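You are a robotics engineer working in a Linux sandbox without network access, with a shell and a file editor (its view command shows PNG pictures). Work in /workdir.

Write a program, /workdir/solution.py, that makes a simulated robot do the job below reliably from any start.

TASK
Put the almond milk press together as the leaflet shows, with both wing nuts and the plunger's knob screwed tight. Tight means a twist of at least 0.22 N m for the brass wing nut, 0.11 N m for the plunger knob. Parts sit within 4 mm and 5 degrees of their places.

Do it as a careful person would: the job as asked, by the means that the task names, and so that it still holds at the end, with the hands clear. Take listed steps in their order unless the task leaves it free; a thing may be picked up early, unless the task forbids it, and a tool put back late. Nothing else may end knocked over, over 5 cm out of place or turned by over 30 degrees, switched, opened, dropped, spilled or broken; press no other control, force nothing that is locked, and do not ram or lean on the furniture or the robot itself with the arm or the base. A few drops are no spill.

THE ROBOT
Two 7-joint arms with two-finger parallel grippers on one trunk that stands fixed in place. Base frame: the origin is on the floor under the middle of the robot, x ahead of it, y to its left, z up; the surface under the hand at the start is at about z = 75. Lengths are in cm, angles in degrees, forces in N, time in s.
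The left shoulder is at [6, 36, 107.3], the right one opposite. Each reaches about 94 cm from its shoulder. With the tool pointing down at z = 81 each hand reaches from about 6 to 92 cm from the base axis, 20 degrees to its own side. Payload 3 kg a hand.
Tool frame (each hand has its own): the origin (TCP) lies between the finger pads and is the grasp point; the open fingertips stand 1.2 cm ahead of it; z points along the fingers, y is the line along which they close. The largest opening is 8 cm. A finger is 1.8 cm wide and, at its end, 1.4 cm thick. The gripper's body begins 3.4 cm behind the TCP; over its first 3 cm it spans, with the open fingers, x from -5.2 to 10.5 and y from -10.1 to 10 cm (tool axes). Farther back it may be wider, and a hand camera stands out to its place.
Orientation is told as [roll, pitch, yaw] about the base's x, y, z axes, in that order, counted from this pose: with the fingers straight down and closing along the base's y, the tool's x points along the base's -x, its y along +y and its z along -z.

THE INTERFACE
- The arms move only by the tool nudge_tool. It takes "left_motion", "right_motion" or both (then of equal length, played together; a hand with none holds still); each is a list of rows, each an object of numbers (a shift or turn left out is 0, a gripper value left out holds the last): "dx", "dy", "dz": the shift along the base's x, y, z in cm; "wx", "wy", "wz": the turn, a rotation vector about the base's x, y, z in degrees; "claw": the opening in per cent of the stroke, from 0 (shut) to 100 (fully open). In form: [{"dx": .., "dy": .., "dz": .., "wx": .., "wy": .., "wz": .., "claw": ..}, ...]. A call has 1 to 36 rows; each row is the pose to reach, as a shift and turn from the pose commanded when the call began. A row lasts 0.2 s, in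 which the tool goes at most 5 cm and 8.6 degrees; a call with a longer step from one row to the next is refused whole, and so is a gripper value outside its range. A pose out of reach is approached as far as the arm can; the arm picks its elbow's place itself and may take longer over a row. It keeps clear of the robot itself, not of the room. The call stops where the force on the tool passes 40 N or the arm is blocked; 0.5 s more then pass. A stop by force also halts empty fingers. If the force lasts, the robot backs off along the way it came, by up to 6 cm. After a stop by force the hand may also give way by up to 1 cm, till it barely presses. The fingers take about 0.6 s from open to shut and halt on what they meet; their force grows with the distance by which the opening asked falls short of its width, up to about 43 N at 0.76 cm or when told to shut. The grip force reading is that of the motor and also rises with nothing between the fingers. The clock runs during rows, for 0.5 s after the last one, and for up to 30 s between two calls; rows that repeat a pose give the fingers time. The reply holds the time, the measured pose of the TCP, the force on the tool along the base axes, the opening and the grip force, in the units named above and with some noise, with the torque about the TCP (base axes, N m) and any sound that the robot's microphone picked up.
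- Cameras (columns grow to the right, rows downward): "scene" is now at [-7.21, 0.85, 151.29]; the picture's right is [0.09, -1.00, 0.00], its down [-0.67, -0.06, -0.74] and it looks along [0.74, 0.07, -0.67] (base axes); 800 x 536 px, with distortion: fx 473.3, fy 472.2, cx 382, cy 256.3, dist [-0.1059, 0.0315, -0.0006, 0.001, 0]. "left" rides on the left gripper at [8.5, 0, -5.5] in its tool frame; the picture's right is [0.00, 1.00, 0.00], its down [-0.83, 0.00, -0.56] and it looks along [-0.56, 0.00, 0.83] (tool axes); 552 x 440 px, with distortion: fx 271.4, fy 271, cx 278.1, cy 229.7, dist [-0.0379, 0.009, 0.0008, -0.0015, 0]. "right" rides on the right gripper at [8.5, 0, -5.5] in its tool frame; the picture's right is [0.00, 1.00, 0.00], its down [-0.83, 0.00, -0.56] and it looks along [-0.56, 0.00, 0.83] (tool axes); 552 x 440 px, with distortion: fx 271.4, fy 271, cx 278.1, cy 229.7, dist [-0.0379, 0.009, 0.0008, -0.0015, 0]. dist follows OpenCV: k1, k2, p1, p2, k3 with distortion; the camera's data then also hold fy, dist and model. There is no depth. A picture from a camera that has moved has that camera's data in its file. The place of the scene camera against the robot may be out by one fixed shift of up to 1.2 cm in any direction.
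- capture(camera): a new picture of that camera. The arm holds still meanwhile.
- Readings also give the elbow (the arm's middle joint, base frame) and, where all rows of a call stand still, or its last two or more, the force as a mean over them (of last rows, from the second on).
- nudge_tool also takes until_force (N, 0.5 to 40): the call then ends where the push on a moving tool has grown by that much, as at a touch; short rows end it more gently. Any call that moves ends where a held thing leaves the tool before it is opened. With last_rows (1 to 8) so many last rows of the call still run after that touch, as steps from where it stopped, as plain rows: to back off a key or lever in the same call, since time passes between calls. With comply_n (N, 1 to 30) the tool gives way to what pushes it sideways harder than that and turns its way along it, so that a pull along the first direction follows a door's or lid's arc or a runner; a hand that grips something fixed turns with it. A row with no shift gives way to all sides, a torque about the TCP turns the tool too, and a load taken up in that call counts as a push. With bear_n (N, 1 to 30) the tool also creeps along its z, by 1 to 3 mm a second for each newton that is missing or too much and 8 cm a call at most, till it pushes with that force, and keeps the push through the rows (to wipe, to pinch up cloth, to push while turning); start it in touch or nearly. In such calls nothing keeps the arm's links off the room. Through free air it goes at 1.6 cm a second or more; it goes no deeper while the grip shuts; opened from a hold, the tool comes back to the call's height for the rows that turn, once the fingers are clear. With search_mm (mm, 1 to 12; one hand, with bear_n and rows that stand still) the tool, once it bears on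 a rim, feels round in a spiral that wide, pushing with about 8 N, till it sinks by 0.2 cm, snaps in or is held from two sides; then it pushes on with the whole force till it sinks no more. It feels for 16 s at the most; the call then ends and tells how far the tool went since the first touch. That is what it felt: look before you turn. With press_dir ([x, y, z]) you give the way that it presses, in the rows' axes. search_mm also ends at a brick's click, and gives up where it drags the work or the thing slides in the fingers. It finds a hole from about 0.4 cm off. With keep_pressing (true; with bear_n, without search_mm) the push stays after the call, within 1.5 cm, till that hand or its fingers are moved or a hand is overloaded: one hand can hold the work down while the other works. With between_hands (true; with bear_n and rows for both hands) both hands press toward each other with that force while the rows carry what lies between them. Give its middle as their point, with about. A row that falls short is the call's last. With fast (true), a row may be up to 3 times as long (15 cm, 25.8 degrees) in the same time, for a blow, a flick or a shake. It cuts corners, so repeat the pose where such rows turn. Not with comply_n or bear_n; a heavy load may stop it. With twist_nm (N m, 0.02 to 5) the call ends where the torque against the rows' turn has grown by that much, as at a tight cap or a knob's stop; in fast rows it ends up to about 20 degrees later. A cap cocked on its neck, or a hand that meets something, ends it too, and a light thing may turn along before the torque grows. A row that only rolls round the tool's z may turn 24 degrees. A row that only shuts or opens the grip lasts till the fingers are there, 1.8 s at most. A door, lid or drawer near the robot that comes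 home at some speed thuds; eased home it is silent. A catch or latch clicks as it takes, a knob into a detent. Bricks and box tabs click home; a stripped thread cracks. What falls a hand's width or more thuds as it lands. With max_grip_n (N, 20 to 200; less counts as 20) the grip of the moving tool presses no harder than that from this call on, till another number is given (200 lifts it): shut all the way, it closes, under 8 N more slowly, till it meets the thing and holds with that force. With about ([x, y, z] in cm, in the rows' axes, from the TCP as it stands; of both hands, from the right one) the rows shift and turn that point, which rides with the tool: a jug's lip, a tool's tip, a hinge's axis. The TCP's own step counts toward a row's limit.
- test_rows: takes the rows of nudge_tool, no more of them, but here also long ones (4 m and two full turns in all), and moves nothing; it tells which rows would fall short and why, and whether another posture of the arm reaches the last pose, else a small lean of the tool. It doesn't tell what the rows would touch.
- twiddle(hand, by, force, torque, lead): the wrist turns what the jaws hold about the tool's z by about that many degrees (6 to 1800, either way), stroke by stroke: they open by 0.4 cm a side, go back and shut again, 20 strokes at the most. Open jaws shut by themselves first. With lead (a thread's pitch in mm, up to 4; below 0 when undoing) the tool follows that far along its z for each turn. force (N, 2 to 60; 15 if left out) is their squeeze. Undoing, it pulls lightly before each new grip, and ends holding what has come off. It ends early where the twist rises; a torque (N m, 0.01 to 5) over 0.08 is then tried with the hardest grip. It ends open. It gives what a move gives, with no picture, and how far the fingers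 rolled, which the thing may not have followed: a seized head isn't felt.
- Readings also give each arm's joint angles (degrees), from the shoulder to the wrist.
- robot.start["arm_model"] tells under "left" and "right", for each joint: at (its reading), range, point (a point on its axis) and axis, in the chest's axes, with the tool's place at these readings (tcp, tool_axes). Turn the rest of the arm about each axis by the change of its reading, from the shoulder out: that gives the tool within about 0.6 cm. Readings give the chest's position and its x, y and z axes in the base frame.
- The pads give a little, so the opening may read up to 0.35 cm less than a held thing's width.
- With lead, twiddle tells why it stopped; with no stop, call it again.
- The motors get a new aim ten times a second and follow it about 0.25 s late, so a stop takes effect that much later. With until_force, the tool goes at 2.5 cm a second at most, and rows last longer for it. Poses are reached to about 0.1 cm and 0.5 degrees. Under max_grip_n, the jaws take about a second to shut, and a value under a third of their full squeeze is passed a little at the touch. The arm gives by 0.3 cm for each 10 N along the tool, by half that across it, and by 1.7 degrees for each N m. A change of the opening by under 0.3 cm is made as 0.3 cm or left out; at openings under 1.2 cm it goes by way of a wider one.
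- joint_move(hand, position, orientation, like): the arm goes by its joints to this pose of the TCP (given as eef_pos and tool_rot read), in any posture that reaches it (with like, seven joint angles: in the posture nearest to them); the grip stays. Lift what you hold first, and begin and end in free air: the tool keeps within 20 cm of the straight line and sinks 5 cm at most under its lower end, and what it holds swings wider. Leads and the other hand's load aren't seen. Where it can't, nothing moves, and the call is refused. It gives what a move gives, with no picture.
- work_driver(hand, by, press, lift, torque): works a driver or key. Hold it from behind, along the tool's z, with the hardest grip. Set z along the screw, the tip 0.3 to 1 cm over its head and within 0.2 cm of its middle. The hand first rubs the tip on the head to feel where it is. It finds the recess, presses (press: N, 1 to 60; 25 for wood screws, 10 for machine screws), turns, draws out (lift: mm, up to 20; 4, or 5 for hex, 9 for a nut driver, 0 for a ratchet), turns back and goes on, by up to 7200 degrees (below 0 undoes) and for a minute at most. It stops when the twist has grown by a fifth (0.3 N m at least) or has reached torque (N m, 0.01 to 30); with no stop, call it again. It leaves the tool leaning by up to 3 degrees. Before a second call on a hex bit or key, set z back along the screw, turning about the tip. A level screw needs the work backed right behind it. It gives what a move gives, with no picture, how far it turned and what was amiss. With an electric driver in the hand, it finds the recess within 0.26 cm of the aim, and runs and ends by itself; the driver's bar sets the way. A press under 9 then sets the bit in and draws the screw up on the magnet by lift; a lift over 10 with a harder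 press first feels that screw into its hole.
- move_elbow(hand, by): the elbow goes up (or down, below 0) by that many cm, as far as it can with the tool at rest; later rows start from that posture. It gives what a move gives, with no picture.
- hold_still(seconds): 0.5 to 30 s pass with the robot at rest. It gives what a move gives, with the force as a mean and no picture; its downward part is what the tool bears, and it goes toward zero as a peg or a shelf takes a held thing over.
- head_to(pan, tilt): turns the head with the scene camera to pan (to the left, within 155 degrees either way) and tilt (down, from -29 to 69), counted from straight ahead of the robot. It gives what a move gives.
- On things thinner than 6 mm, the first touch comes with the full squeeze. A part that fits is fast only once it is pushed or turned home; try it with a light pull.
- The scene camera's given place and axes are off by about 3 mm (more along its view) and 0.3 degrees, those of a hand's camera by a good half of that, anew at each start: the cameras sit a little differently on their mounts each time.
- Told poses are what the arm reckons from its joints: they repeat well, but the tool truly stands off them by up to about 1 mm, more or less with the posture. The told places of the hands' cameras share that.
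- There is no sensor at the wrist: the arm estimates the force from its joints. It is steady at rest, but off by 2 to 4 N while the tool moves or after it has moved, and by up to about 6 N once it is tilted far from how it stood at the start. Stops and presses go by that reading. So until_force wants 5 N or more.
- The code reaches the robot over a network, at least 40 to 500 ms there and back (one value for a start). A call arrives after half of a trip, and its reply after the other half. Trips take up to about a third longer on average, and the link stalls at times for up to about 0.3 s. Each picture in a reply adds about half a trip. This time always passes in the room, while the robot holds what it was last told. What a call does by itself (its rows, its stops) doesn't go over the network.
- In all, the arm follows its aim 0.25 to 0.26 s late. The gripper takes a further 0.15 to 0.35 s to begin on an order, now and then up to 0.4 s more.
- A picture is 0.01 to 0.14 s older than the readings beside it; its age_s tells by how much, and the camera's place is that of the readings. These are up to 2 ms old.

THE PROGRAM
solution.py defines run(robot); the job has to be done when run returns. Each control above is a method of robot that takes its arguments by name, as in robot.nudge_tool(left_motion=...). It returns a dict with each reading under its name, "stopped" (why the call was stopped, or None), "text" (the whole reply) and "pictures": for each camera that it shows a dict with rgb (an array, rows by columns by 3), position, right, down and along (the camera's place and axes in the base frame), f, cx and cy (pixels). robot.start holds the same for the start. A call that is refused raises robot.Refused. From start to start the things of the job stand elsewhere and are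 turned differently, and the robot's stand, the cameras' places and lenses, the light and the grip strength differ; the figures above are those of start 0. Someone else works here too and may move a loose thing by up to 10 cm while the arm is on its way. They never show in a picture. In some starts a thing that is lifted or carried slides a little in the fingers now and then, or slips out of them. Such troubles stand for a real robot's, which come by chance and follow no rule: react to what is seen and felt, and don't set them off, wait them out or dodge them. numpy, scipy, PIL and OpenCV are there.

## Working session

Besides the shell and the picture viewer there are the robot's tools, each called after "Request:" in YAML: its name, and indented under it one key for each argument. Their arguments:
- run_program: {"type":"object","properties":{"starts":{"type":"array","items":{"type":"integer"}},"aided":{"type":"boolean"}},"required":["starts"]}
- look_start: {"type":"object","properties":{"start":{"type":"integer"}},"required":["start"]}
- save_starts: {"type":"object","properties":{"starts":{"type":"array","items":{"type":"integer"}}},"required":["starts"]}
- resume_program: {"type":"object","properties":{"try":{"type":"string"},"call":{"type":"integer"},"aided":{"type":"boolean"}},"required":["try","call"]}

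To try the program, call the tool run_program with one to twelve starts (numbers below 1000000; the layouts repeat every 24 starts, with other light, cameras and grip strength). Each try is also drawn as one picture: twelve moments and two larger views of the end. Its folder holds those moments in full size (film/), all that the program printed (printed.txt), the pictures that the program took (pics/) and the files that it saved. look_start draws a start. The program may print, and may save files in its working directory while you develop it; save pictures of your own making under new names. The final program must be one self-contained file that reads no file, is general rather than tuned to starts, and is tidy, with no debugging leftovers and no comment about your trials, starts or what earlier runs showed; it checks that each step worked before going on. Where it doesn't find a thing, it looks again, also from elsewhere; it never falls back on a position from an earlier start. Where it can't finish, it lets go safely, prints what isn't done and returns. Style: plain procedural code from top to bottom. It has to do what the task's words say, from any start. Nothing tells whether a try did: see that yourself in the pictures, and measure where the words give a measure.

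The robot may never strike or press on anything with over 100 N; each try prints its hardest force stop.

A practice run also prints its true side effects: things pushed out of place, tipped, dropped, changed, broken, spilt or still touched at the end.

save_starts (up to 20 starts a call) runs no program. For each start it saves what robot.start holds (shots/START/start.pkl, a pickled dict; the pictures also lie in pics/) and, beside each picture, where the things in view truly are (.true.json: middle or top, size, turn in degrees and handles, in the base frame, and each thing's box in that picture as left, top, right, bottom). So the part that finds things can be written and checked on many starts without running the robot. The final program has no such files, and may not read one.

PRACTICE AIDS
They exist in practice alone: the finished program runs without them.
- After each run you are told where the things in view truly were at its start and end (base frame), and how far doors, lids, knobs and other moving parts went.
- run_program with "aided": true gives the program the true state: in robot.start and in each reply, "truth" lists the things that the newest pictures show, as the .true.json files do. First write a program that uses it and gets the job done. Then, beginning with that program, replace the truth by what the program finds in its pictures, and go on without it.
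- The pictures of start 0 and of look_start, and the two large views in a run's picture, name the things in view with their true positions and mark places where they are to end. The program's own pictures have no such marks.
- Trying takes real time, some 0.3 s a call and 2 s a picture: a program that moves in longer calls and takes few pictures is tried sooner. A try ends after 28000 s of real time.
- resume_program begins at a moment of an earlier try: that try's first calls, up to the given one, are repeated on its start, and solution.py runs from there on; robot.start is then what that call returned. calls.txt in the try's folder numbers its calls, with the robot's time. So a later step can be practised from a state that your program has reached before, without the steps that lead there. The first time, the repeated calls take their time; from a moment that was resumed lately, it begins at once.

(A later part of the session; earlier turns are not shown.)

```bash
cd /workdir; ls; wc -l src/*.py; cat src/00_head.py src/10_shapes.py
```

```text
dev
pics
runs
shots
solution.py
src
start0
   71 src/00_head.py
  185 src/10_shapes.py
  172 src/20_fit.py
   80 src/30_arm.py
  151 src/40_robot.py
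  195 src/45_find.py
  267 src/50_plan.py
  173 src/60_track.py
  313 src/70_job.py
  127 src/80_screw.py
   45 src/90_run.py
 1779 total
"""Puts the almond milk press together.

Each part is found in the pictures by fitting a model of its edges, is carried by a grasp that was
checked for reach and clearance, and is looked at again in its place. Lengths are in cm, angles in
degrees, and a pose is a 4 x 4 matrix in the base frame.
"""
import itertools

import cv2
import numpy as np
from scipy.spatial.transform import Rotation

HANDS = ("left", "right")
X, Y, Z = np.eye(3)


# ---------------------------------------------------------------- poses

def pose_at(place=(0, 0, 0), axes=np.eye(3)):
    pose = np.eye(4)
    pose[:3, :3], pose[:3, 3] = axes, place
    return pose


def shift(x=0.0, y=0.0, z=0.0):
    return pose_at((x, y, z))


def turn(axis, angle=1.0):
    """A turn by angle about a unit axis, or by a rotation vector alone."""
    return pose_at(axes=cv2.Rodrigues(np.radians(angle) * np.asarray(axis, float))[0])


def inverse(pose):
    return np.linalg.inv(pose)


def apply(pose, points):
    return np.asarray(points, float) @ pose[:3, :3].T + pose[:3, 3]


def unit(vectors):
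    return vectors / np.maximum(np.linalg.norm(vectors, axis=-1, keepdims=True), 1e-9)


def turn_between(a, b):
    """The rotation vector, in base axes, that leads from pose a to pose b."""
    return Rotation.from_matrix(b[:3, :3] @ a[:3, :3].T).as_rotvec(degrees=True)


def angle_between(u, v):
    return float(np.degrees(np.arccos(np.clip(unit(u) @ unit(v), -1, 1))))


def tilt_of(pose):
    return angle_between(pose[:3, 2], Z)


def heading_of(vector):
    return float(np.degrees(np.arctan2(vector[1], vector[0])))


def turned_about(pose, rotation, point):
    """The pose after a turn (in base axes) about a point."""
    return pose_at(point) @ rotation @ pose_at(-np.asarray(point, float)) @ pose


def aligning(u, v):
    """The smallest turn that brings direction u onto direction v."""
    axis = np.cross(u, v)
    return turn(unit(axis) if np.linalg.norm(axis) > 1e-6 else X, angle_between(u, v))


# ---------------------------------------------------------------- shapes of the parts

FIELD_STEP = 0.04


def outline_field(outline):
    """The signed distance from a flat outline, as a table."""
    corner = outline.min(0) - 1.5
    width, height = np.ceil((outline.max(0) + 1.5 - corner) / FIELD_STEP).astype(int)
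    mask = np.zeros((height, width), np.uint8)
    cv2.fillPoly(mask, [np.round((outline - corner) / FIELD_STEP * 16).astype(np.int32)], 1, shift=4)
    outside = cv2.distanceTransform(1 - mask, cv2.DIST_L2, 5)
    inside = cv2.distanceTransform(mask, cv2.DIST_L2, 5)
    return dict(corner=corner, field=(outside - inside + mask) * FIELD_STEP)


def outline_sides(outline):
    """Each side of an anticlockwise outline: its ends, its outward normal and the normal before it."""
    ends = np.roll(outline, -1, 0)
    along = unit(ends - outline)
    normals = np.c_[along[:, 1], -along[:, 0]]
    return zip(outline, ends, normals, np.roll(normals, 1, 0))


def spread(a, b, step):
    count = max(1, int(round(np.linalg.norm(np.subtract(b, a)) / step)))
    return a + np.subtract(b, a) * ((np.arange(count) + 0.5) / count)[:, None]


def edge_rows(points, tangents, normals_a, normals_b, sharp):
    """Edge samples: place, direction, the normals of the faces that meet, and whether it is a crease."""
    columns = np.broadcast_arrays(points, tangents, normals_a, normals_b)
    return np.c_[np.concatenate(columns, -1).reshape(-1, 12), np.full(columns[0].size // 3, float(sharp))]


def lathed(profile, step, frame=np.eye(4)):
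    """A body of revolution from its anticlockwise (radius, height) profile."""
    profile = np.array(profile, float)

    def swept(flat, angles):
        flat = np.reshape(flat, (-1, 1, 2))
        return np.stack(np.broadcast_arrays(flat[..., 0] * np.cos(angles), flat[..., 0] * np.sin(angles),
                                            flat[..., 1]), -1)

    edges, meridians = [], np.radians(np.arange(0, 360, 10))
    for a, b, normal, before in outline_sides(profile):
        if a[0] > 0:
            around = np.linspace(0, 2 * np.pi, max(12, int(2 * np.pi * a[0] / step)), endpoint=False)
            edges.append(edge_rows(swept(a, around), swept((1, 0), around + np.pi / 2), swept(normal, around),
                                   swept(before, around), normal @ before < 0.6))
        if normal[0] > 0.1:
            edges.append(edge_rows(swept(spread(a, b, step), meridians), swept(unit(b - a), meridians),
                                   swept(normal, meridians - np.pi / 36), swept(normal, meridians + np.pi / 36), False))
    across_axis = np.where(profile[:, :1] == 0, profile - (1, 0), profile)
    return dict(outline_field(across_axis), frame=frame, thickness=None, edges=np.vstack(edges))


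def slab(outline, thickness, step, frame=np.eye(4)):
    """An anticlockwise outline in the xy plane, drawn up along z."""
    outline, edges = np.array(outline, float), []
    for a, b, normal, before in outline_sides(outline):
        for height, face in ((0, -Z), (thickness, Z)):
            edges.append(edge_rows(spread(np.r_[a, height], np.r_[b, height], step), unit(np.r_[b - a, 0]),
                                   np.r_[normal, 0], face, True))
        edges.append(edge_rows(spread(np.r_[a, 0], np.r_[a, thickness], step), Z, np.r_[normal, 0],
                               np.r_[before, 0], normal @ before < 0.6))
    return dict(outline_field(outline), frame=frame, thickness=thickness, edges=np.vstack(edges))


def rectangle(length, width, bevel=0.0):
    x, y = length / 2, width / 2
    if not bevel:
        return [(x, -y), (x, y), (-x, y), (-x, -y)]
    half = [(x - bevel, -y), (x - 0.3 * bevel, 0.3 * bevel - y), (x, bevel - y),
            (x, y - bevel), (x - 0.3 * bevel, y - 0.3 * bevel), (x - bevel, y)]
    return half + [(-u, -v) for u, v in half]


def hole_rim(x, height, radius, face):
    outward = circle(1, 0, 14)
    return edge_rows((x, 0, height) + radius * outward, np.cross(Z, outward), face, face, True)


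def drawn_line(a, b, frame):
    return moved_edges(frame, edge_rows(spread(a, b, 1.5), unit(np.subtract(b, a)), Z, Z, True))


def moved_edges(pose, edges):
    turned = (edges[:, 3:12].reshape(-1, 3) @ pose[:3, :3].T).reshape(-1, 9)
    return np.c_[apply(pose, edges[:, :3]), turned, edges[:, 12]]


def shape(solids, marks=(), colour=None, core=()):
    """Joins solids, and edges that are only drawn on them, into a part that shows its colour at the core points."""
    edges = np.vstack([*marks, *(moved_edges(solid["frame"], solid["edges"]) for solid in solids)])
    middle = (edges[:, :3].min(0) + edges[:, :3].max(0)) / 2
    return dict(solids=solids, marks=list(marks), edges=edges, colour=colour, core=np.reshape(core, (-1, 3)),
                middle=middle, reach=edges[:, :3].max(0) - middle, radius=np.linalg.norm(edges[:, :3] - middle, axis=1).max())


def joined(form, part, pose):
    """A shape with a part added at a pose in its frame."""
    return shape(form["solids"] + [dict(solid, frame=pose @ solid["frame"]) for solid in part["solids"]],
                 form["marks"] + [moved_edges(pose, mark) for mark in part["marks"]], form["colour"], form["core"])


def lattice(xs, ys, zs):
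    return np.array(list(itertools.product(xs, ys, zs)), float)


def circle(radius, height, count=8):
    around = np.arange(count) * 2 * np.pi / count
    return np.c_[radius * np.cos(around), radius * np.sin(around), np.full(count, height)]


def distance_to(kind, pose, points):
    """The signed distance of points from a part."""
    nearest = np.inf
    for solid in SHAPES[kind]["solids"]:
        local = apply(inverse(pose @ solid["frame"]), points)
        round_body = solid["thickness"] is None
        flat = np.stack([np.hypot(local[..., 0], local[..., 1]), local[..., 2]], -1) if round_body else local[..., :2]
        cell = (flat - solid["corner"]) / FIELD_STEP
        within = np.clip(cell, 0, np.array(solid["field"].shape[::-1]) - 1)
        index = (within + 0.5).astype(int)
        gap = solid["field"][index[..., 1], index[..., 0]]
        beyond = np.abs(cell - within) * FIELD_STEP
        gap = np.where(beyond.any(-1), np.hypot(beyond.max(-1) + gap, beyond.min(-1)), gap)
        if not round_body:
            over = np.abs(local[..., 2] - solid["thickness"] / 2) - solid["thickness"] / 2
            gap = np.where((gap > 0) & (over > 0), np.hypot(gap, over), np.maximum(gap, over))
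        nearest = np.minimum(nearest, gap)
    return nearest


# Each part's frame has its origin under its middle and z up as it is built in. x runs along the
# line of the posts, the stand's bar, the crossbar and the wings.
POST_X = 7.8
BASE_TOP = 2.2
POST_TOP = 18.0
BOARD_TOP = 1.0
POST = [(0, BASE_TOP), (0.4, BASE_TOP), (0.4, POST_TOP - 0.3), (0.28, POST_TOP), (0, POST_TOP)]
RING = [(5.36 + 0.21 * np.cos(angle), BASE_TOP + 0.1 + 0.21 * np.sin(angle)) for angle in np.arange(8) * np.pi / 4]
WING = [(0.7, 0.23), (1.68, 0.63), (1.85, 1.63), (1.76, 1.92), (1.56, 2.07), (0.95, 2.01), (0.69, 1.17)]
WING_FRAME = turn(X, 90) @ shift(z=-0.195)
PAGE_FRAME = turn(Y, -57) @ shift(16.4, 0, -0.3)
PANEL_LINES = ([((-14.4, y, 0.3), (11.5, y, 0.3)) for y in range(-20, 21, 10)]
               + [((x, -20, 0.3), (x, 20, 0.3)) for x in np.linspace(-14.4, 11.5, 4)])

SHAPES = dict(
    base=shape([slab(rectangle(19.9, 13.4), 1.85, 0.9, shift(z=0.12)), lathed(RING, 0.7),
                lathed(POST, 0.7, shift(POST_X)), lathed(POST, 0.7, shift(-POST_X))],
               colour="beech", core=lattice((-8.8, -6.2, 6.2, 8.8), (-5.5, -3.8, 3.8, 5.5), (1.9,))),
    bowl=shape([lathed([(0, 0), (4.94, 0), (5.62, 4.36), (5.46, 4.44), (4.74, 0.26), (0, 0.26)], 0.6)]),
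    stand=shape([lathed([(3.19, 0), (4.53, 0), (4.53, 1.95), (4.24, 2), (3.98, 1.76), (3.98, 1.12), (3.19, 1.14)], 0.6),
                 slab(rectangle(6.25, 0.8), 1.12, 0.4)], colour="pale", core=circle(3.9, 1.1)),
    disc=shape([lathed([(0, 0), (3.75, 0), (3.88, 0.2), (0.69, 0.2), (0.69, 1.43), (0.54, 1.6), (0, 1.6)], 0.3)],
               colour="pale", core=np.r_[circle(3.4, 0.1), circle(1.2, 0.1, 4)]),
    cylinder=shape([lathed([(3.62, 0), (3.89, 0), (3.88, 7.36), (3.56, 7.36)], 0.5)]),
    plunger=shape([lathed([(0, 0), (3.53, 0), (3.54, 2.16), (0.5, 2.16), (0.5, 15.1), (0.4, 15.2), (0.4, 16.62),
                           (0.28, 16.75), (0, 16.75)], 0.5)], colour="pale", core=circle(2.6, 1.5)),
    sleeve=shape([lathed([(0.44, 0), (0.87, 0), (0.875, 12.8), (0.44, 12.72)], 0.35)],
                 colour="black", core=lattice((0,), (0,), np.linspace(0.8, 12, 8))),
    crossbar=shape([slab(rectangle(19.45, 3.55, 0.66), 1.58, 0.6)],
                   [hole_rim(x, height, radius, face) for x, radius in ((-POST_X, 0.49), (0, 0.6), (POST_X, 0.49))
                    for height, face in ((0, -Z), (1.58, Z))],
                   colour="walnut", core=lattice((-8.8, -5.5, -2, 2, 5.5, 8.8), (-1, 1), (0.8,))),
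    nut=shape([lathed([(0.62, 0), (0.845, 0), (0.845, 1.085), (0.415, 1.085), (0.415, 0.1)], 0.15),
               slab(WING, 0.39, 0.15, WING_FRAME), slab(WING, 0.39, 0.15, turn(Z, 180) @ WING_FRAME)],
              colour="brass", core=np.r_[circle(0.55, 0.3, 4), lattice((-1.35, 1.35), (0,), (0.9, 1.35, 1.8))]),
    knob=shape([lathed([(0, 0), (1.05, 0), (1.05, 1.3), (1.95, 1.65), (1.97, 3), (1.75, 3.3), (1, 3.53), (0, 3.6)], 0.25)],
               colour="walnut", core=np.r_[circle(1.4, 2.4, 6), circle(0.5, 0.5, 3), circle(0.5, 3.1, 3)]),
    board=shape([slab(rectangle(28, 29), 0.85, 1.0)],
                colour="bamboo", core=lattice((-13, -4, 4, 13), (-13.5, -4, 4, 13.5), (0.9,))),
    tip=shape([lathed([(0, -1.3), (0.4, -1.3), (0.4, -0.15), (0.28, 0), (0, 0)], 0.12)]),
    peg=shape([lathed([(0, 0), (0.4, 0), (0.4, 2), (0, 2)], 0.5)]),
    leaflet=shape([slab(rectangle(30.4, 41.4), 0.3, 1.5, PAGE_FRAME)], [drawn_line(a, b, PAGE_FRAME) for a, b in PANEL_LINES]),
)

# The range of each colour in log red/green, log green/blue and log brightness against the picture's.
COLOURS = dict(beech=((0.21, 0.28), (0.24, 0.42), (-0.8, 0.2)), bamboo=((0.13, 0.195), (0.24, 0.44), (-0.9, 0.3)),
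               walnut=((0.24, 0.42), (0.1, 0.28), (-1.8, -0.55)), brass=((0.08, 0.55), (0.55, 9), (-2, 1)),
               black=((-0.05, 0.16), (-0.08, 0.22), (-9, -1.05)), pale=((-0.04, 0.06), (-0.05, 0.1), (-1, 1)))
```

```bash
cd /workdir; cat src/20_fit.py src/45_find.py
```

```text
# ---------------------------------------------------------------- fitting shapes to pictures

def to_pixels(view, points):
    local = apply(view["inverse"], points)
    flat = local[..., :2] / np.maximum(local[..., 2:], 0.1)
    x, y = np.moveaxis(np.clip(flat, -1.6, 1.6), -1, 0)
    k1, k2, p1, p2, k3 = view["dist"]
    r2 = x * x + y * y
    scale = 1 + r2 * (k1 + r2 * (k2 + r2 * k3))
    return np.stack([x * scale + 2 * p1 * x * y + p2 * (r2 + 2 * x * x),
                     y * scale + 2 * p2 * x * y + p1 * (r2 + 2 * y * y)], -1) * view["focal"] + view["centre"]


def to_level(view, pixels, height):
    """Where the rays through pixels meet a level plane."""
    flat = (np.asarray(pixels, float).reshape(-1, 1, 2) - view["centre"]) / view["focal"]
    flat = cv2.undistortPoints(flat, np.eye(3), view["dist"])[:, 0]
    rays = np.c_[flat, np.ones(len(flat))] @ view["pose"][:3, :3].T
    eye = view["pose"][:3, 3]
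    return eye + rays * ((height - eye[2]) / np.minimum(rays[:, 2], -1e-3))[:, None]


def sample(image, pixels):
    flat = np.reshape(pixels, (-1, pixels.shape[-2], 2)).astype(np.float32)
    values = cv2.remap(image, flat, None, cv2.INTER_LINEAR, borderMode=cv2.BORDER_REPLICATE)
    return values.reshape(pixels.shape[:-1] + image.shape[2:])


def colour_cast(rgb):
    """The colour that grey things have in a picture."""
    pixels, cast = rgb[::3, ::3].reshape(-1, 3) + 1.0, np.ones(3)
    pixels = pixels[(pixels[:, 1] > np.percentile(pixels[:, 1], 40)) & (pixels.max(1) < 250)]
    for share in (70, 50, 35):
        saturation = (pixels / cast).max(1) / (pixels / cast).min(1)
        greys = pixels[saturation <= np.percentile(saturation, share)]
        cast = np.median(greys / greys[:, 1:2], 0)
    return cast


def make_view(picture, pose, cast=1.0):
    """A picture with its camera; its tones are the brightness and two colour differences."""
    smooth = cv2.GaussianBlur(((picture["rgb"] + 1.0) / cast).astype(np.float32), (0, 0), 0.6)
    red, green, blue = np.moveaxis(smooth / np.float32(np.percentile(smooth[..., 1], 75)), -1, 0)
    tones = np.dstack([(red + green + blue) / 3, red - blue, 1.5 * (red - green)])
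    hues = np.log(np.dstack([red / green, green / blue, green]))
    height, width = red.shape
    free = np.zeros((height, width), np.float32)
    free[3:-3, 3:-3] = 1
    return dict(rgb=picture["rgb"], tones=tones, hues=hues, free=free, pose=pose, inverse=inverse(pose),
                focal=np.array([picture["f"], picture.get("fy", picture["f"])]),
                centre=np.array([picture["cx"], picture["cy"]]), dist=np.array(picture.get("dist", np.zeros(5)), float))


def hidden_by(kind, pose, points, eye):
    """Which points a part hides from the eye."""
    middle, radius = apply(pose, SHAPES[kind]["middle"]), SHAPES[kind]["radius"]
    rays = unit(eye - points)
    nearest = np.sum((middle - points) * rays, 1)
    half = np.sqrt(np.maximum(radius ** 2 - np.sum((middle - points) ** 2, 1) + nearest ** 2, 0))
    travelled, end = np.maximum(nearest - half, 0.12), nearest + half
    hidden = np.zeros(len(points), bool)
    going = np.flatnonzero((half > 0) & (travelled < end))
    while len(going):
        gap = distance_to(kind, pose, points[going] + rays[going] * travelled[going, None])
        hidden[going] = gap < -0.03
        travelled[going] += np.maximum(gap, 0.1)
        going = going[~hidden[going] & (travelled[going] < end[going])]
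    return hidden


def facing_edges(kind, pose, eye):
    """The creases and outlines of a part that face the eye."""
    edges = SHAPES[kind]["edges"]
    toward = apply(inverse(pose), eye) - edges[:, :3]
    front_a, front_b = np.sum(edges[:, 6:9] * toward, 1) > 0, np.sum(edges[:, 9:12] * toward, 1) > 0
    return edges[(front_a != front_b) | (front_a & (edges[:, 12] > 0))]


def seen_edges(kind, pose, view, others=(), masked=True):
    """The edge samples that a view shows, given the other parts about."""
    eye = view["pose"][:3, 3]
    edges = facing_edges(kind, pose, eye)
    if masked and len(edges):
        edges = edges[sample(view["free"], to_pixels(view, apply(pose, edges[:, :3]))) > 0.99]
    for other, other_pose in [(kind, pose), *others]:
        lifted = apply(pose, edges[:, :3] + 0.04 * (edges[:, 6:9] + edges[:, 9:12]))
        edges = edges[~hidden_by(other, other_pose, lifted, eye)]
    return edges


def edge_pixels(view, pose, edges):
    """The pixels of edge samples, and the picture's directions along and across them."""
    pixels = to_pixels(view, apply(pose, edges[:, :3]))
    along = unit(to_pixels(view, apply(pose, edges[:, :3] + 0.02 * edges[:, 3:6])) - pixels)
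    return pixels, along, along[:, ::-1] * (1, -1)


def nearest_edges(view, pixels, along, across, reach):
    """For each sample, how far across it the picture's edge lies, and how strong that is."""
    steps = np.arange(-np.ceil(reach) - 1, np.ceil(reach) + 1.1, 0.5)
    line = pixels[:, None] + across[:, None] * steps[:, None]
    tones = sum(sample(view["tones"], line + side * along[:, None]) for side in (-1.2, 0, 1.2)) / 3
    slope = np.linalg.norm(tones[:, 2:] - tones[:, :-2], axis=-1)
    before, here, after = slope[:, :-2], slope[:, 1:-1], slope[:, 2:]
    steps = steps[2:-2]
    merit = np.sqrt(here) * np.exp(-0.5 * (steps / (0.7 * reach)) ** 2) * ((here >= before) & (here > after))
    best = np.arange(len(pixels)), merit.argmax(1)
    bend = np.maximum(2 * here[best] - before[best] - after[best], 1e-6)
    offset = steps[best[1]] + np.clip(0.25 * (after[best] - before[best]) / bend, -0.25, 0.25)
    return offset, here[best] * (merit[best] > 0)


def edge_support(view, pose, edges):
    """From 0 to 1 for each sample: whether the picture has an edge there that runs the same way."""
    pixels, along, across = edge_pixels(view, pose, edges)
    offset, strength = nearest_edges(view, pixels, along, across, 1.5)
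    found = pixels + offset[:, None] * across
    lengthwise = np.linalg.norm(sample(view["tones"], found + along) - sample(view["tones"], found - along), axis=-1) / 2
    clean = np.maximum(strength - 1.5 * lengthwise, 0)
    return clean ** 2 / (clean ** 2 + 0.02 ** 2) * np.exp(-0.5 * (offset / 0.9) ** 2)


def fit(kind, pose, views, others=(), reaches=(6, 4, 2.5, 2, 1.5), slack=(2, 2, 2, 20, 20, 20), anchor=None):
    """Moves a pose until the part's edges lie on those of the pictures; gives the pose and a score from 0 to 1.

    slack tells how far the part is expected to lie from the anchor, along and about the base's axes.
    """
    anchor = pose if anchor is None else anchor
    middle = SHAPES[kind]["middle"]
    stiffness = 1 / (np.array(slack, float) * np.r_[np.ones(3), np.full(3, np.pi / 180)]) ** 2
    for number, reach in enumerate(np.repeat(reaches, 2)):
        if number % 4 == 0:
            seen = [(view, seen_edges(kind, pose, view, others)) for view in views]
            seen = [(view, edges) for view, edges in seen if len(edges) >= 8]
        if not seen:
            return pose, 0.0
        pivot = apply(pose, middle)
        normal = np.diag(stiffness)
        pull = stiffness * np.r_[apply(anchor, middle) - pivot, np.radians(turn_between(pose, anchor))]
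        for view, edges in seen:
            pixels, along, across = edge_pixels(view, pose, edges)
            offset, strength = nearest_edges(view, pixels, along, across, reach)
            points = apply(pose, edges[:, :3])
            by_shift = np.sum((to_pixels(view, points + 0.01 * np.eye(3)[:, None]) - pixels) * across, -1).T / 0.01
            rows = np.c_[by_shift, np.cross(points - pivot, by_shift)]
            weight = strength / (strength + 0.04) / (1 + (offset / (0.35 * reach)) ** 2) ** 2 / reach
            normal = normal + rows.T @ (rows * weight[:, None])
            pull = pull + rows.T @ (weight * offset)
        step = np.linalg.solve(normal, pull)
        pose = shift(*step[:3]) @ turned_about(pose, turn(np.degrees(step[3:])), pivot)
    return pose, float(np.concatenate([edge_support(view, pose, edges) for view, edges in seen]).mean())


def colour_match(hues, colour):
    low, high = np.array(COLOURS[colour], np.float32).T
    outside = np.maximum(np.maximum(low - hues, hues - high), 0) / np.float32([0.03, 0.06, 0.25])
    return np.exp(-np.sum(outside ** 2, -1))


def colour_score(kind, pose, views, others=()):
    """From 0 to 1: whether the views show the part's colour where it would be."""
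    matches = []
    for view in views if SHAPES[kind]["colour"] else ():
        points = apply(pose, SHAPES[kind]["core"])
        pixels = to_pixels(view, points)
        seen = sample(view["free"], pixels) > 0.99
        for other, other_pose in others:
            seen &= ~hidden_by(other, other_pose, points, view["pose"][:3, 3])
        matches.extend(colour_match(sample(view["hues"], pixels), SHAPES[kind]["colour"])[seen])
    return float(np.mean(matches)) if matches else 1.0


# ---------------------------------------------------------------- finding things on the table

TABLE = 75.0
EDGE_WAYS = 8

# The pose of each thing that has been found, by name; a name begins with the thing's kind.
WORLD = {}

# How each kind may lie: its tilts about its own x, and the turn after which it looks the same.
AS_LAID_OUT = dict(crossbar=[(0, 180)], nut=[(90, 360), (122, 360)], knob=[(0, 0), (180, 0), (99, 360)])
AS_FALLEN = dict(bowl=[(180, 0)], stand=[(180, 0)], disc=[(158, 360)], cylinder=[(180, 0), (90, 360)],
                 plunger=[(102, 360)], sleeve=[(90, 180)], crossbar=[(90, 180)],
                 nut=[(0, 180), (65, 360), (140, 360), (180, 180)])
ON_THE_TABLE = ("press", "board", "leaflet")
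TIPS = np.array([np.eye(4)] + [turn(axis, angle) for angle in range(2, 17, 2) for axis in circle(1, 0, 16)])


def kind_of(name):
    return name.split()[0]


def middle_of(name, pose=None):
    return apply(WORLD[name] if pose is None else pose, SHAPES[kind_of(name)]["middle"])


def things_near(point, reach, skip=()):
    return [(kind_of(name), pose) for name, pose in WORLD.items() if name not in skip and kind_of(name) != "board"
            and np.linalg.norm(middle_of(name) - point) < reach + SHAPES[kind_of(name)]["radius"]]


def level_at(points):
    """The height of the table, or of a board on it, under points."""
    on_board = np.zeros(np.shape(points)[:-1], bool)
    for name in WORLD:
        if kind_of(name) == "board":
            on_board |= np.all(np.abs(apply(inverse(WORLD[name]), points)[..., :2]) < (14, 14.5), -1)
    return TABLE + BOARD_TOP * on_board


def lying(kind, axes):
    """The pose with these axes in which a part rests on the plane z = 0, its middle over the origin."""
    x, y, _ = apply(axes, SHAPES[kind]["middle"])
    return shift(-x, -y, -apply(axes, SHAPES[kind]["edges"][:, :3])[:, 2].min()) @ axes


def settled(kind, pose):
    """The pose at rest nearest to a pose: level, or tipped over a board's edge."""
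    points, middle = apply(pose, SHAPES[kind]["edges"][:, :3]), middle_of(kind, pose)
    tipped = carried(TIPS, points[points[:, 2] < points[:, 2].min() + 2.2] - middle) + middle
    lifts = (level_at(tipped) - tipped[..., 2]).max(1)
    return shift(z=lifts.min()) @ turned_about(pose, TIPS[lifts.argmin()], middle)


def resting_poses(kind, fallen):
    step = min(20, 65 / SHAPES[kind]["radius"])
    if kind in ON_THE_TABLE:
        return [turn(Z, heading) for heading in np.arange(*(-15, 15) if kind == "leaflet" else (0, 180), step)]
    ways = AS_LAID_OUT.get(kind, [(0, 0)]) + (AS_FALLEN.get(kind, []) if fallen else [])
    poses = [lying(kind, turn(Z, heading) @ turn(X, tilt))
             for tilt, period in ways for heading in np.arange(0, max(period, 1), step)]
    if kind in ("plunger", "cylinder"):
        poses += [lying(kind, turn(Z, heading) @ turn(X, 9)) for heading in range(0, 360, 45)]
    return poses


def search_maps(view):
    """Pictures without distortion: one of the edges for each way they may run, one for each colour, and the mask."""
    if "maps" not in view:
        by_x, by_y = (cv2.Sobel(view["tones"], -1, *order, scale=0.125) for order in ((1, 0), (0, 1)))
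        doubled = np.sum(by_x ** 2 - by_y ** 2 + 2j * by_x * by_y, -1)
        edges = doubled / (np.sum(by_x ** 2 + by_y ** 2, -1) + 0.03 ** 2)
        maps = []
        for way in range(EDGE_WAYS):
            along = np.real(edges * np.exp(-2j * np.pi * way / EDGE_WAYS)).astype(np.float32)
            along = cv2.GaussianBlur(cv2.dilate(np.maximum(2 * along - np.abs(edges), 0), np.ones((3, 3))), (0, 0), 0.8)
            maps.append(along - 0.6 * cv2.GaussianBlur(along, (0, 0), 6))
        maps += [colour_match(view["hues"], colour) for colour in COLOURS] + [1]
        lens = np.diag(np.r_[view["focal"], 1]) + np.outer(np.r_[view["centre"], 0], Z)
        table = cv2.initUndistortRectifyMap(lens, view["dist"], None, lens, view["free"].shape[::-1], cv2.CV_32FC1)
        view["maps"] = np.array([cv2.remap(np.float32(layer * view["free"]), *table, cv2.INTER_LINEAR) for layer in maps])
        view["maps"][:, [0, -1]] = view["maps"][:, :, [0, -1]] = 0
    return view["maps"]


def read_maps(view, places, points, layers):
    """What the maps hold at points set off from each of some places, and whether the view shows them."""
    maps = search_maps(view)
    local = np.float32(apply(view["inverse"], places))[:, None] + np.float32(points @ view["pose"][:3, :3])
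    pixels = local[..., :2] / np.maximum(local[..., 2:], 1) * np.float32(view["focal"]) + np.float32(view["centre"] + 0.5)
    columns, rows = (np.clip(pixels[..., axis], 0, maps.shape[2 - axis] - 1).astype(int) for axis in (0, 1))
    return maps[layers, rows, columns], maps[-1, rows, columns]


def views_of(point, views, count):
    """The nearest views that have a point in their picture."""
    showing = [view for view in views if np.all(np.abs(to_pixels(view, point) / view["centre"] - 1) < 0.97)]
    return sorted(showing, key=lambda view: np.linalg.norm(view["pose"][:3, 3] - point))[:count]


def colour_at(kind, places, points, views):
    layer = EDGE_WAYS + list(COLOURS).index(SHAPES[kind]["colour"])
    match, seen = np.sum([read_maps(view, places, points, layer) for view in views], (0, 3))
    return match / (seen + 0.3)


def edges_at(kind, places, pose, views):
    totals = np.zeros((2, len(places)))
    placed = pose_at(places.mean(0)) @ pose
    for view in views:
        edges = seen_edges(kind, placed, view, masked=False)
        if len(edges):
            edges = edges[np.linspace(0, len(edges) - 1, 70).astype(int)]
            across = edge_pixels(view, placed, edges)[2]
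            ways = np.round(np.arctan2(across[:, 1], across[:, 0]) / np.pi * EDGE_WAYS).astype(int) % EDGE_WAYS
            totals += np.sum(read_maps(view, places, apply(pose, edges[:, :3]), ways), 2)
    return totals[0] / (totals[1] + 20)


def likely_poses(kind, views, area, fallen, count):
    """Tries the part at every place of an area (two corners) in every way it may lie; gives the best few poses."""
    form, poses, found = SHAPES[kind], resting_poses(kind, fallen), []
    step, side = (0.6, 18) if kind in ON_THE_TABLE else (0.4, 12)
    for x, y in itertools.product(*(np.arange(low, high - step, side) for low, high in zip(*area))):
        places = lattice(np.arange(x, min(x + side, area[1][0]), step), np.arange(y, min(y + side, area[1][1]), step), (0,))
        places[:, 2] = TABLE if kind in ON_THE_TABLE else level_at(places)
        near = views_of(places.mean(0), views, 4) or views[-1:]
        if form["colour"] and kind not in ON_THE_TABLE:
            middles = np.unique(np.round([apply(pose, form["core"].mean(0)) * Z for pose in poses]), axis=0)
            places = places[np.max([colour_at(kind, places, middle[None], near) for middle in middles], 0) > 0.15]
        for pose in poses if len(places) else ():
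            colour = colour_at(kind, places, apply(pose, form["core"]), near) if form["colour"] else np.ones(len(places))
            coloured = colour > max(0.3, 0.7 * colour.max())
            if coloured.any():
                scores = edges_at(kind, places[coloured], pose, near) * colour[coloured]
                found += [(scores[index], pose_at(places[coloured][index]) @ pose) for index in np.argsort(-scores)[:12]]
    best = []
    for _, pose in sorted(found, key=lambda entry: -entry[0]):
        alike = [other for other in best
                 if np.linalg.norm(middle_of(kind, other) - middle_of(kind, pose)) < min(0.6 * form["radius"], 3)]
        if len(alike) < (6 if kind == "nut" else 3) and all(np.linalg.norm(turn_between(other, pose)) > 25 for other in alike):
            best.append(pose)
        if len(best) == count:
            break
    return best


def fit_among(name, pose, views, slack, reaches=(4, 2.5, 1.5)):
    """Fits a thing with the others in the way; gives its pose and its score."""
    return fit(kind_of(name), pose, views, things_near(middle_of(name, pose), 15, [name]), reaches, slack)


def best_of(results):
    return max(results, key=lambda result: result[1])


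def fit_at_rest(name, pose, views):
    """Fits a thing that lies on the table or a board, or on the edge of one; a wrong colour lowers its score."""
    kind = kind_of(name)
    if kind in ON_THE_TABLE:
        return fit_among(name, pose, views, (0.5, 0.5, 0.003, 0.02, 0.02, 3), (6, 4, 2.5, 1.5))
    if kind == "nut":
        pose, score = fit_among(name, pose, views, (1, 1, 0.08, 10, 10, 20), (4, 2.5, 2, 1.5))
    else:
        pose, score = fit_among(name, pose, views, (1, 1, 0.03, 2, 2, 20))
        rest = settled(kind, pose)
        if np.linalg.norm(turn_between(rest, pose)) > 2.5 or abs(rest[2, 3] - pose[2, 3]) > 0.1:
            pose, score = best_of([(pose, score), fit_among(name, rest, views, (1, 1, 0.03, 2, 2, 20))])
    others = things_near(middle_of(name, pose), 15, [name])
    return pose, score * min(1.0, 0.4 + colour_score(kind, pose, views, others))


def stands_free(name, pose):
    """Whether a thing at this pose would be clear of all others."""
    points = apply(pose, SHAPES[kind_of(name)]["edges"][::5, :3])
    return all(np.mean(distance_to(kind_of(other), WORLD[other], points) < 0.2) < 0.12 for other in WORLD
               if other != name and (kind_of(other) == "board") == (kind_of(name) == "board"))


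def around(point, reach):
    return np.subtract(point[:2], reach), np.add(point[:2], reach)


def find(name, views, area, fallen=False):
    """The best pose for a thing in an area, and its score."""
    kind, results = kind_of(name), [(None, 0.0, [])]
    for pose in likely_poses(kind, views, area, fallen, 12 if kind == "nut" else 9):
        near = views_of(middle_of(kind, pose) * (1, 1, 0) + TABLE * Z, views, 4) or views[-1:]
        for heading in range(0, 180, 20) if kind == "stand" and stands_free(name, pose) else (0,):
            result = fit_at_rest(name, pose @ turn(Z, heading), near)
            if stands_free(name, result[0]):
                results.append((*result, near))
    pose, score, near = best_of(results)
    return best_of([(pose, score), fit_at_rest(name, pose, near)]) if near else (pose, score)
```

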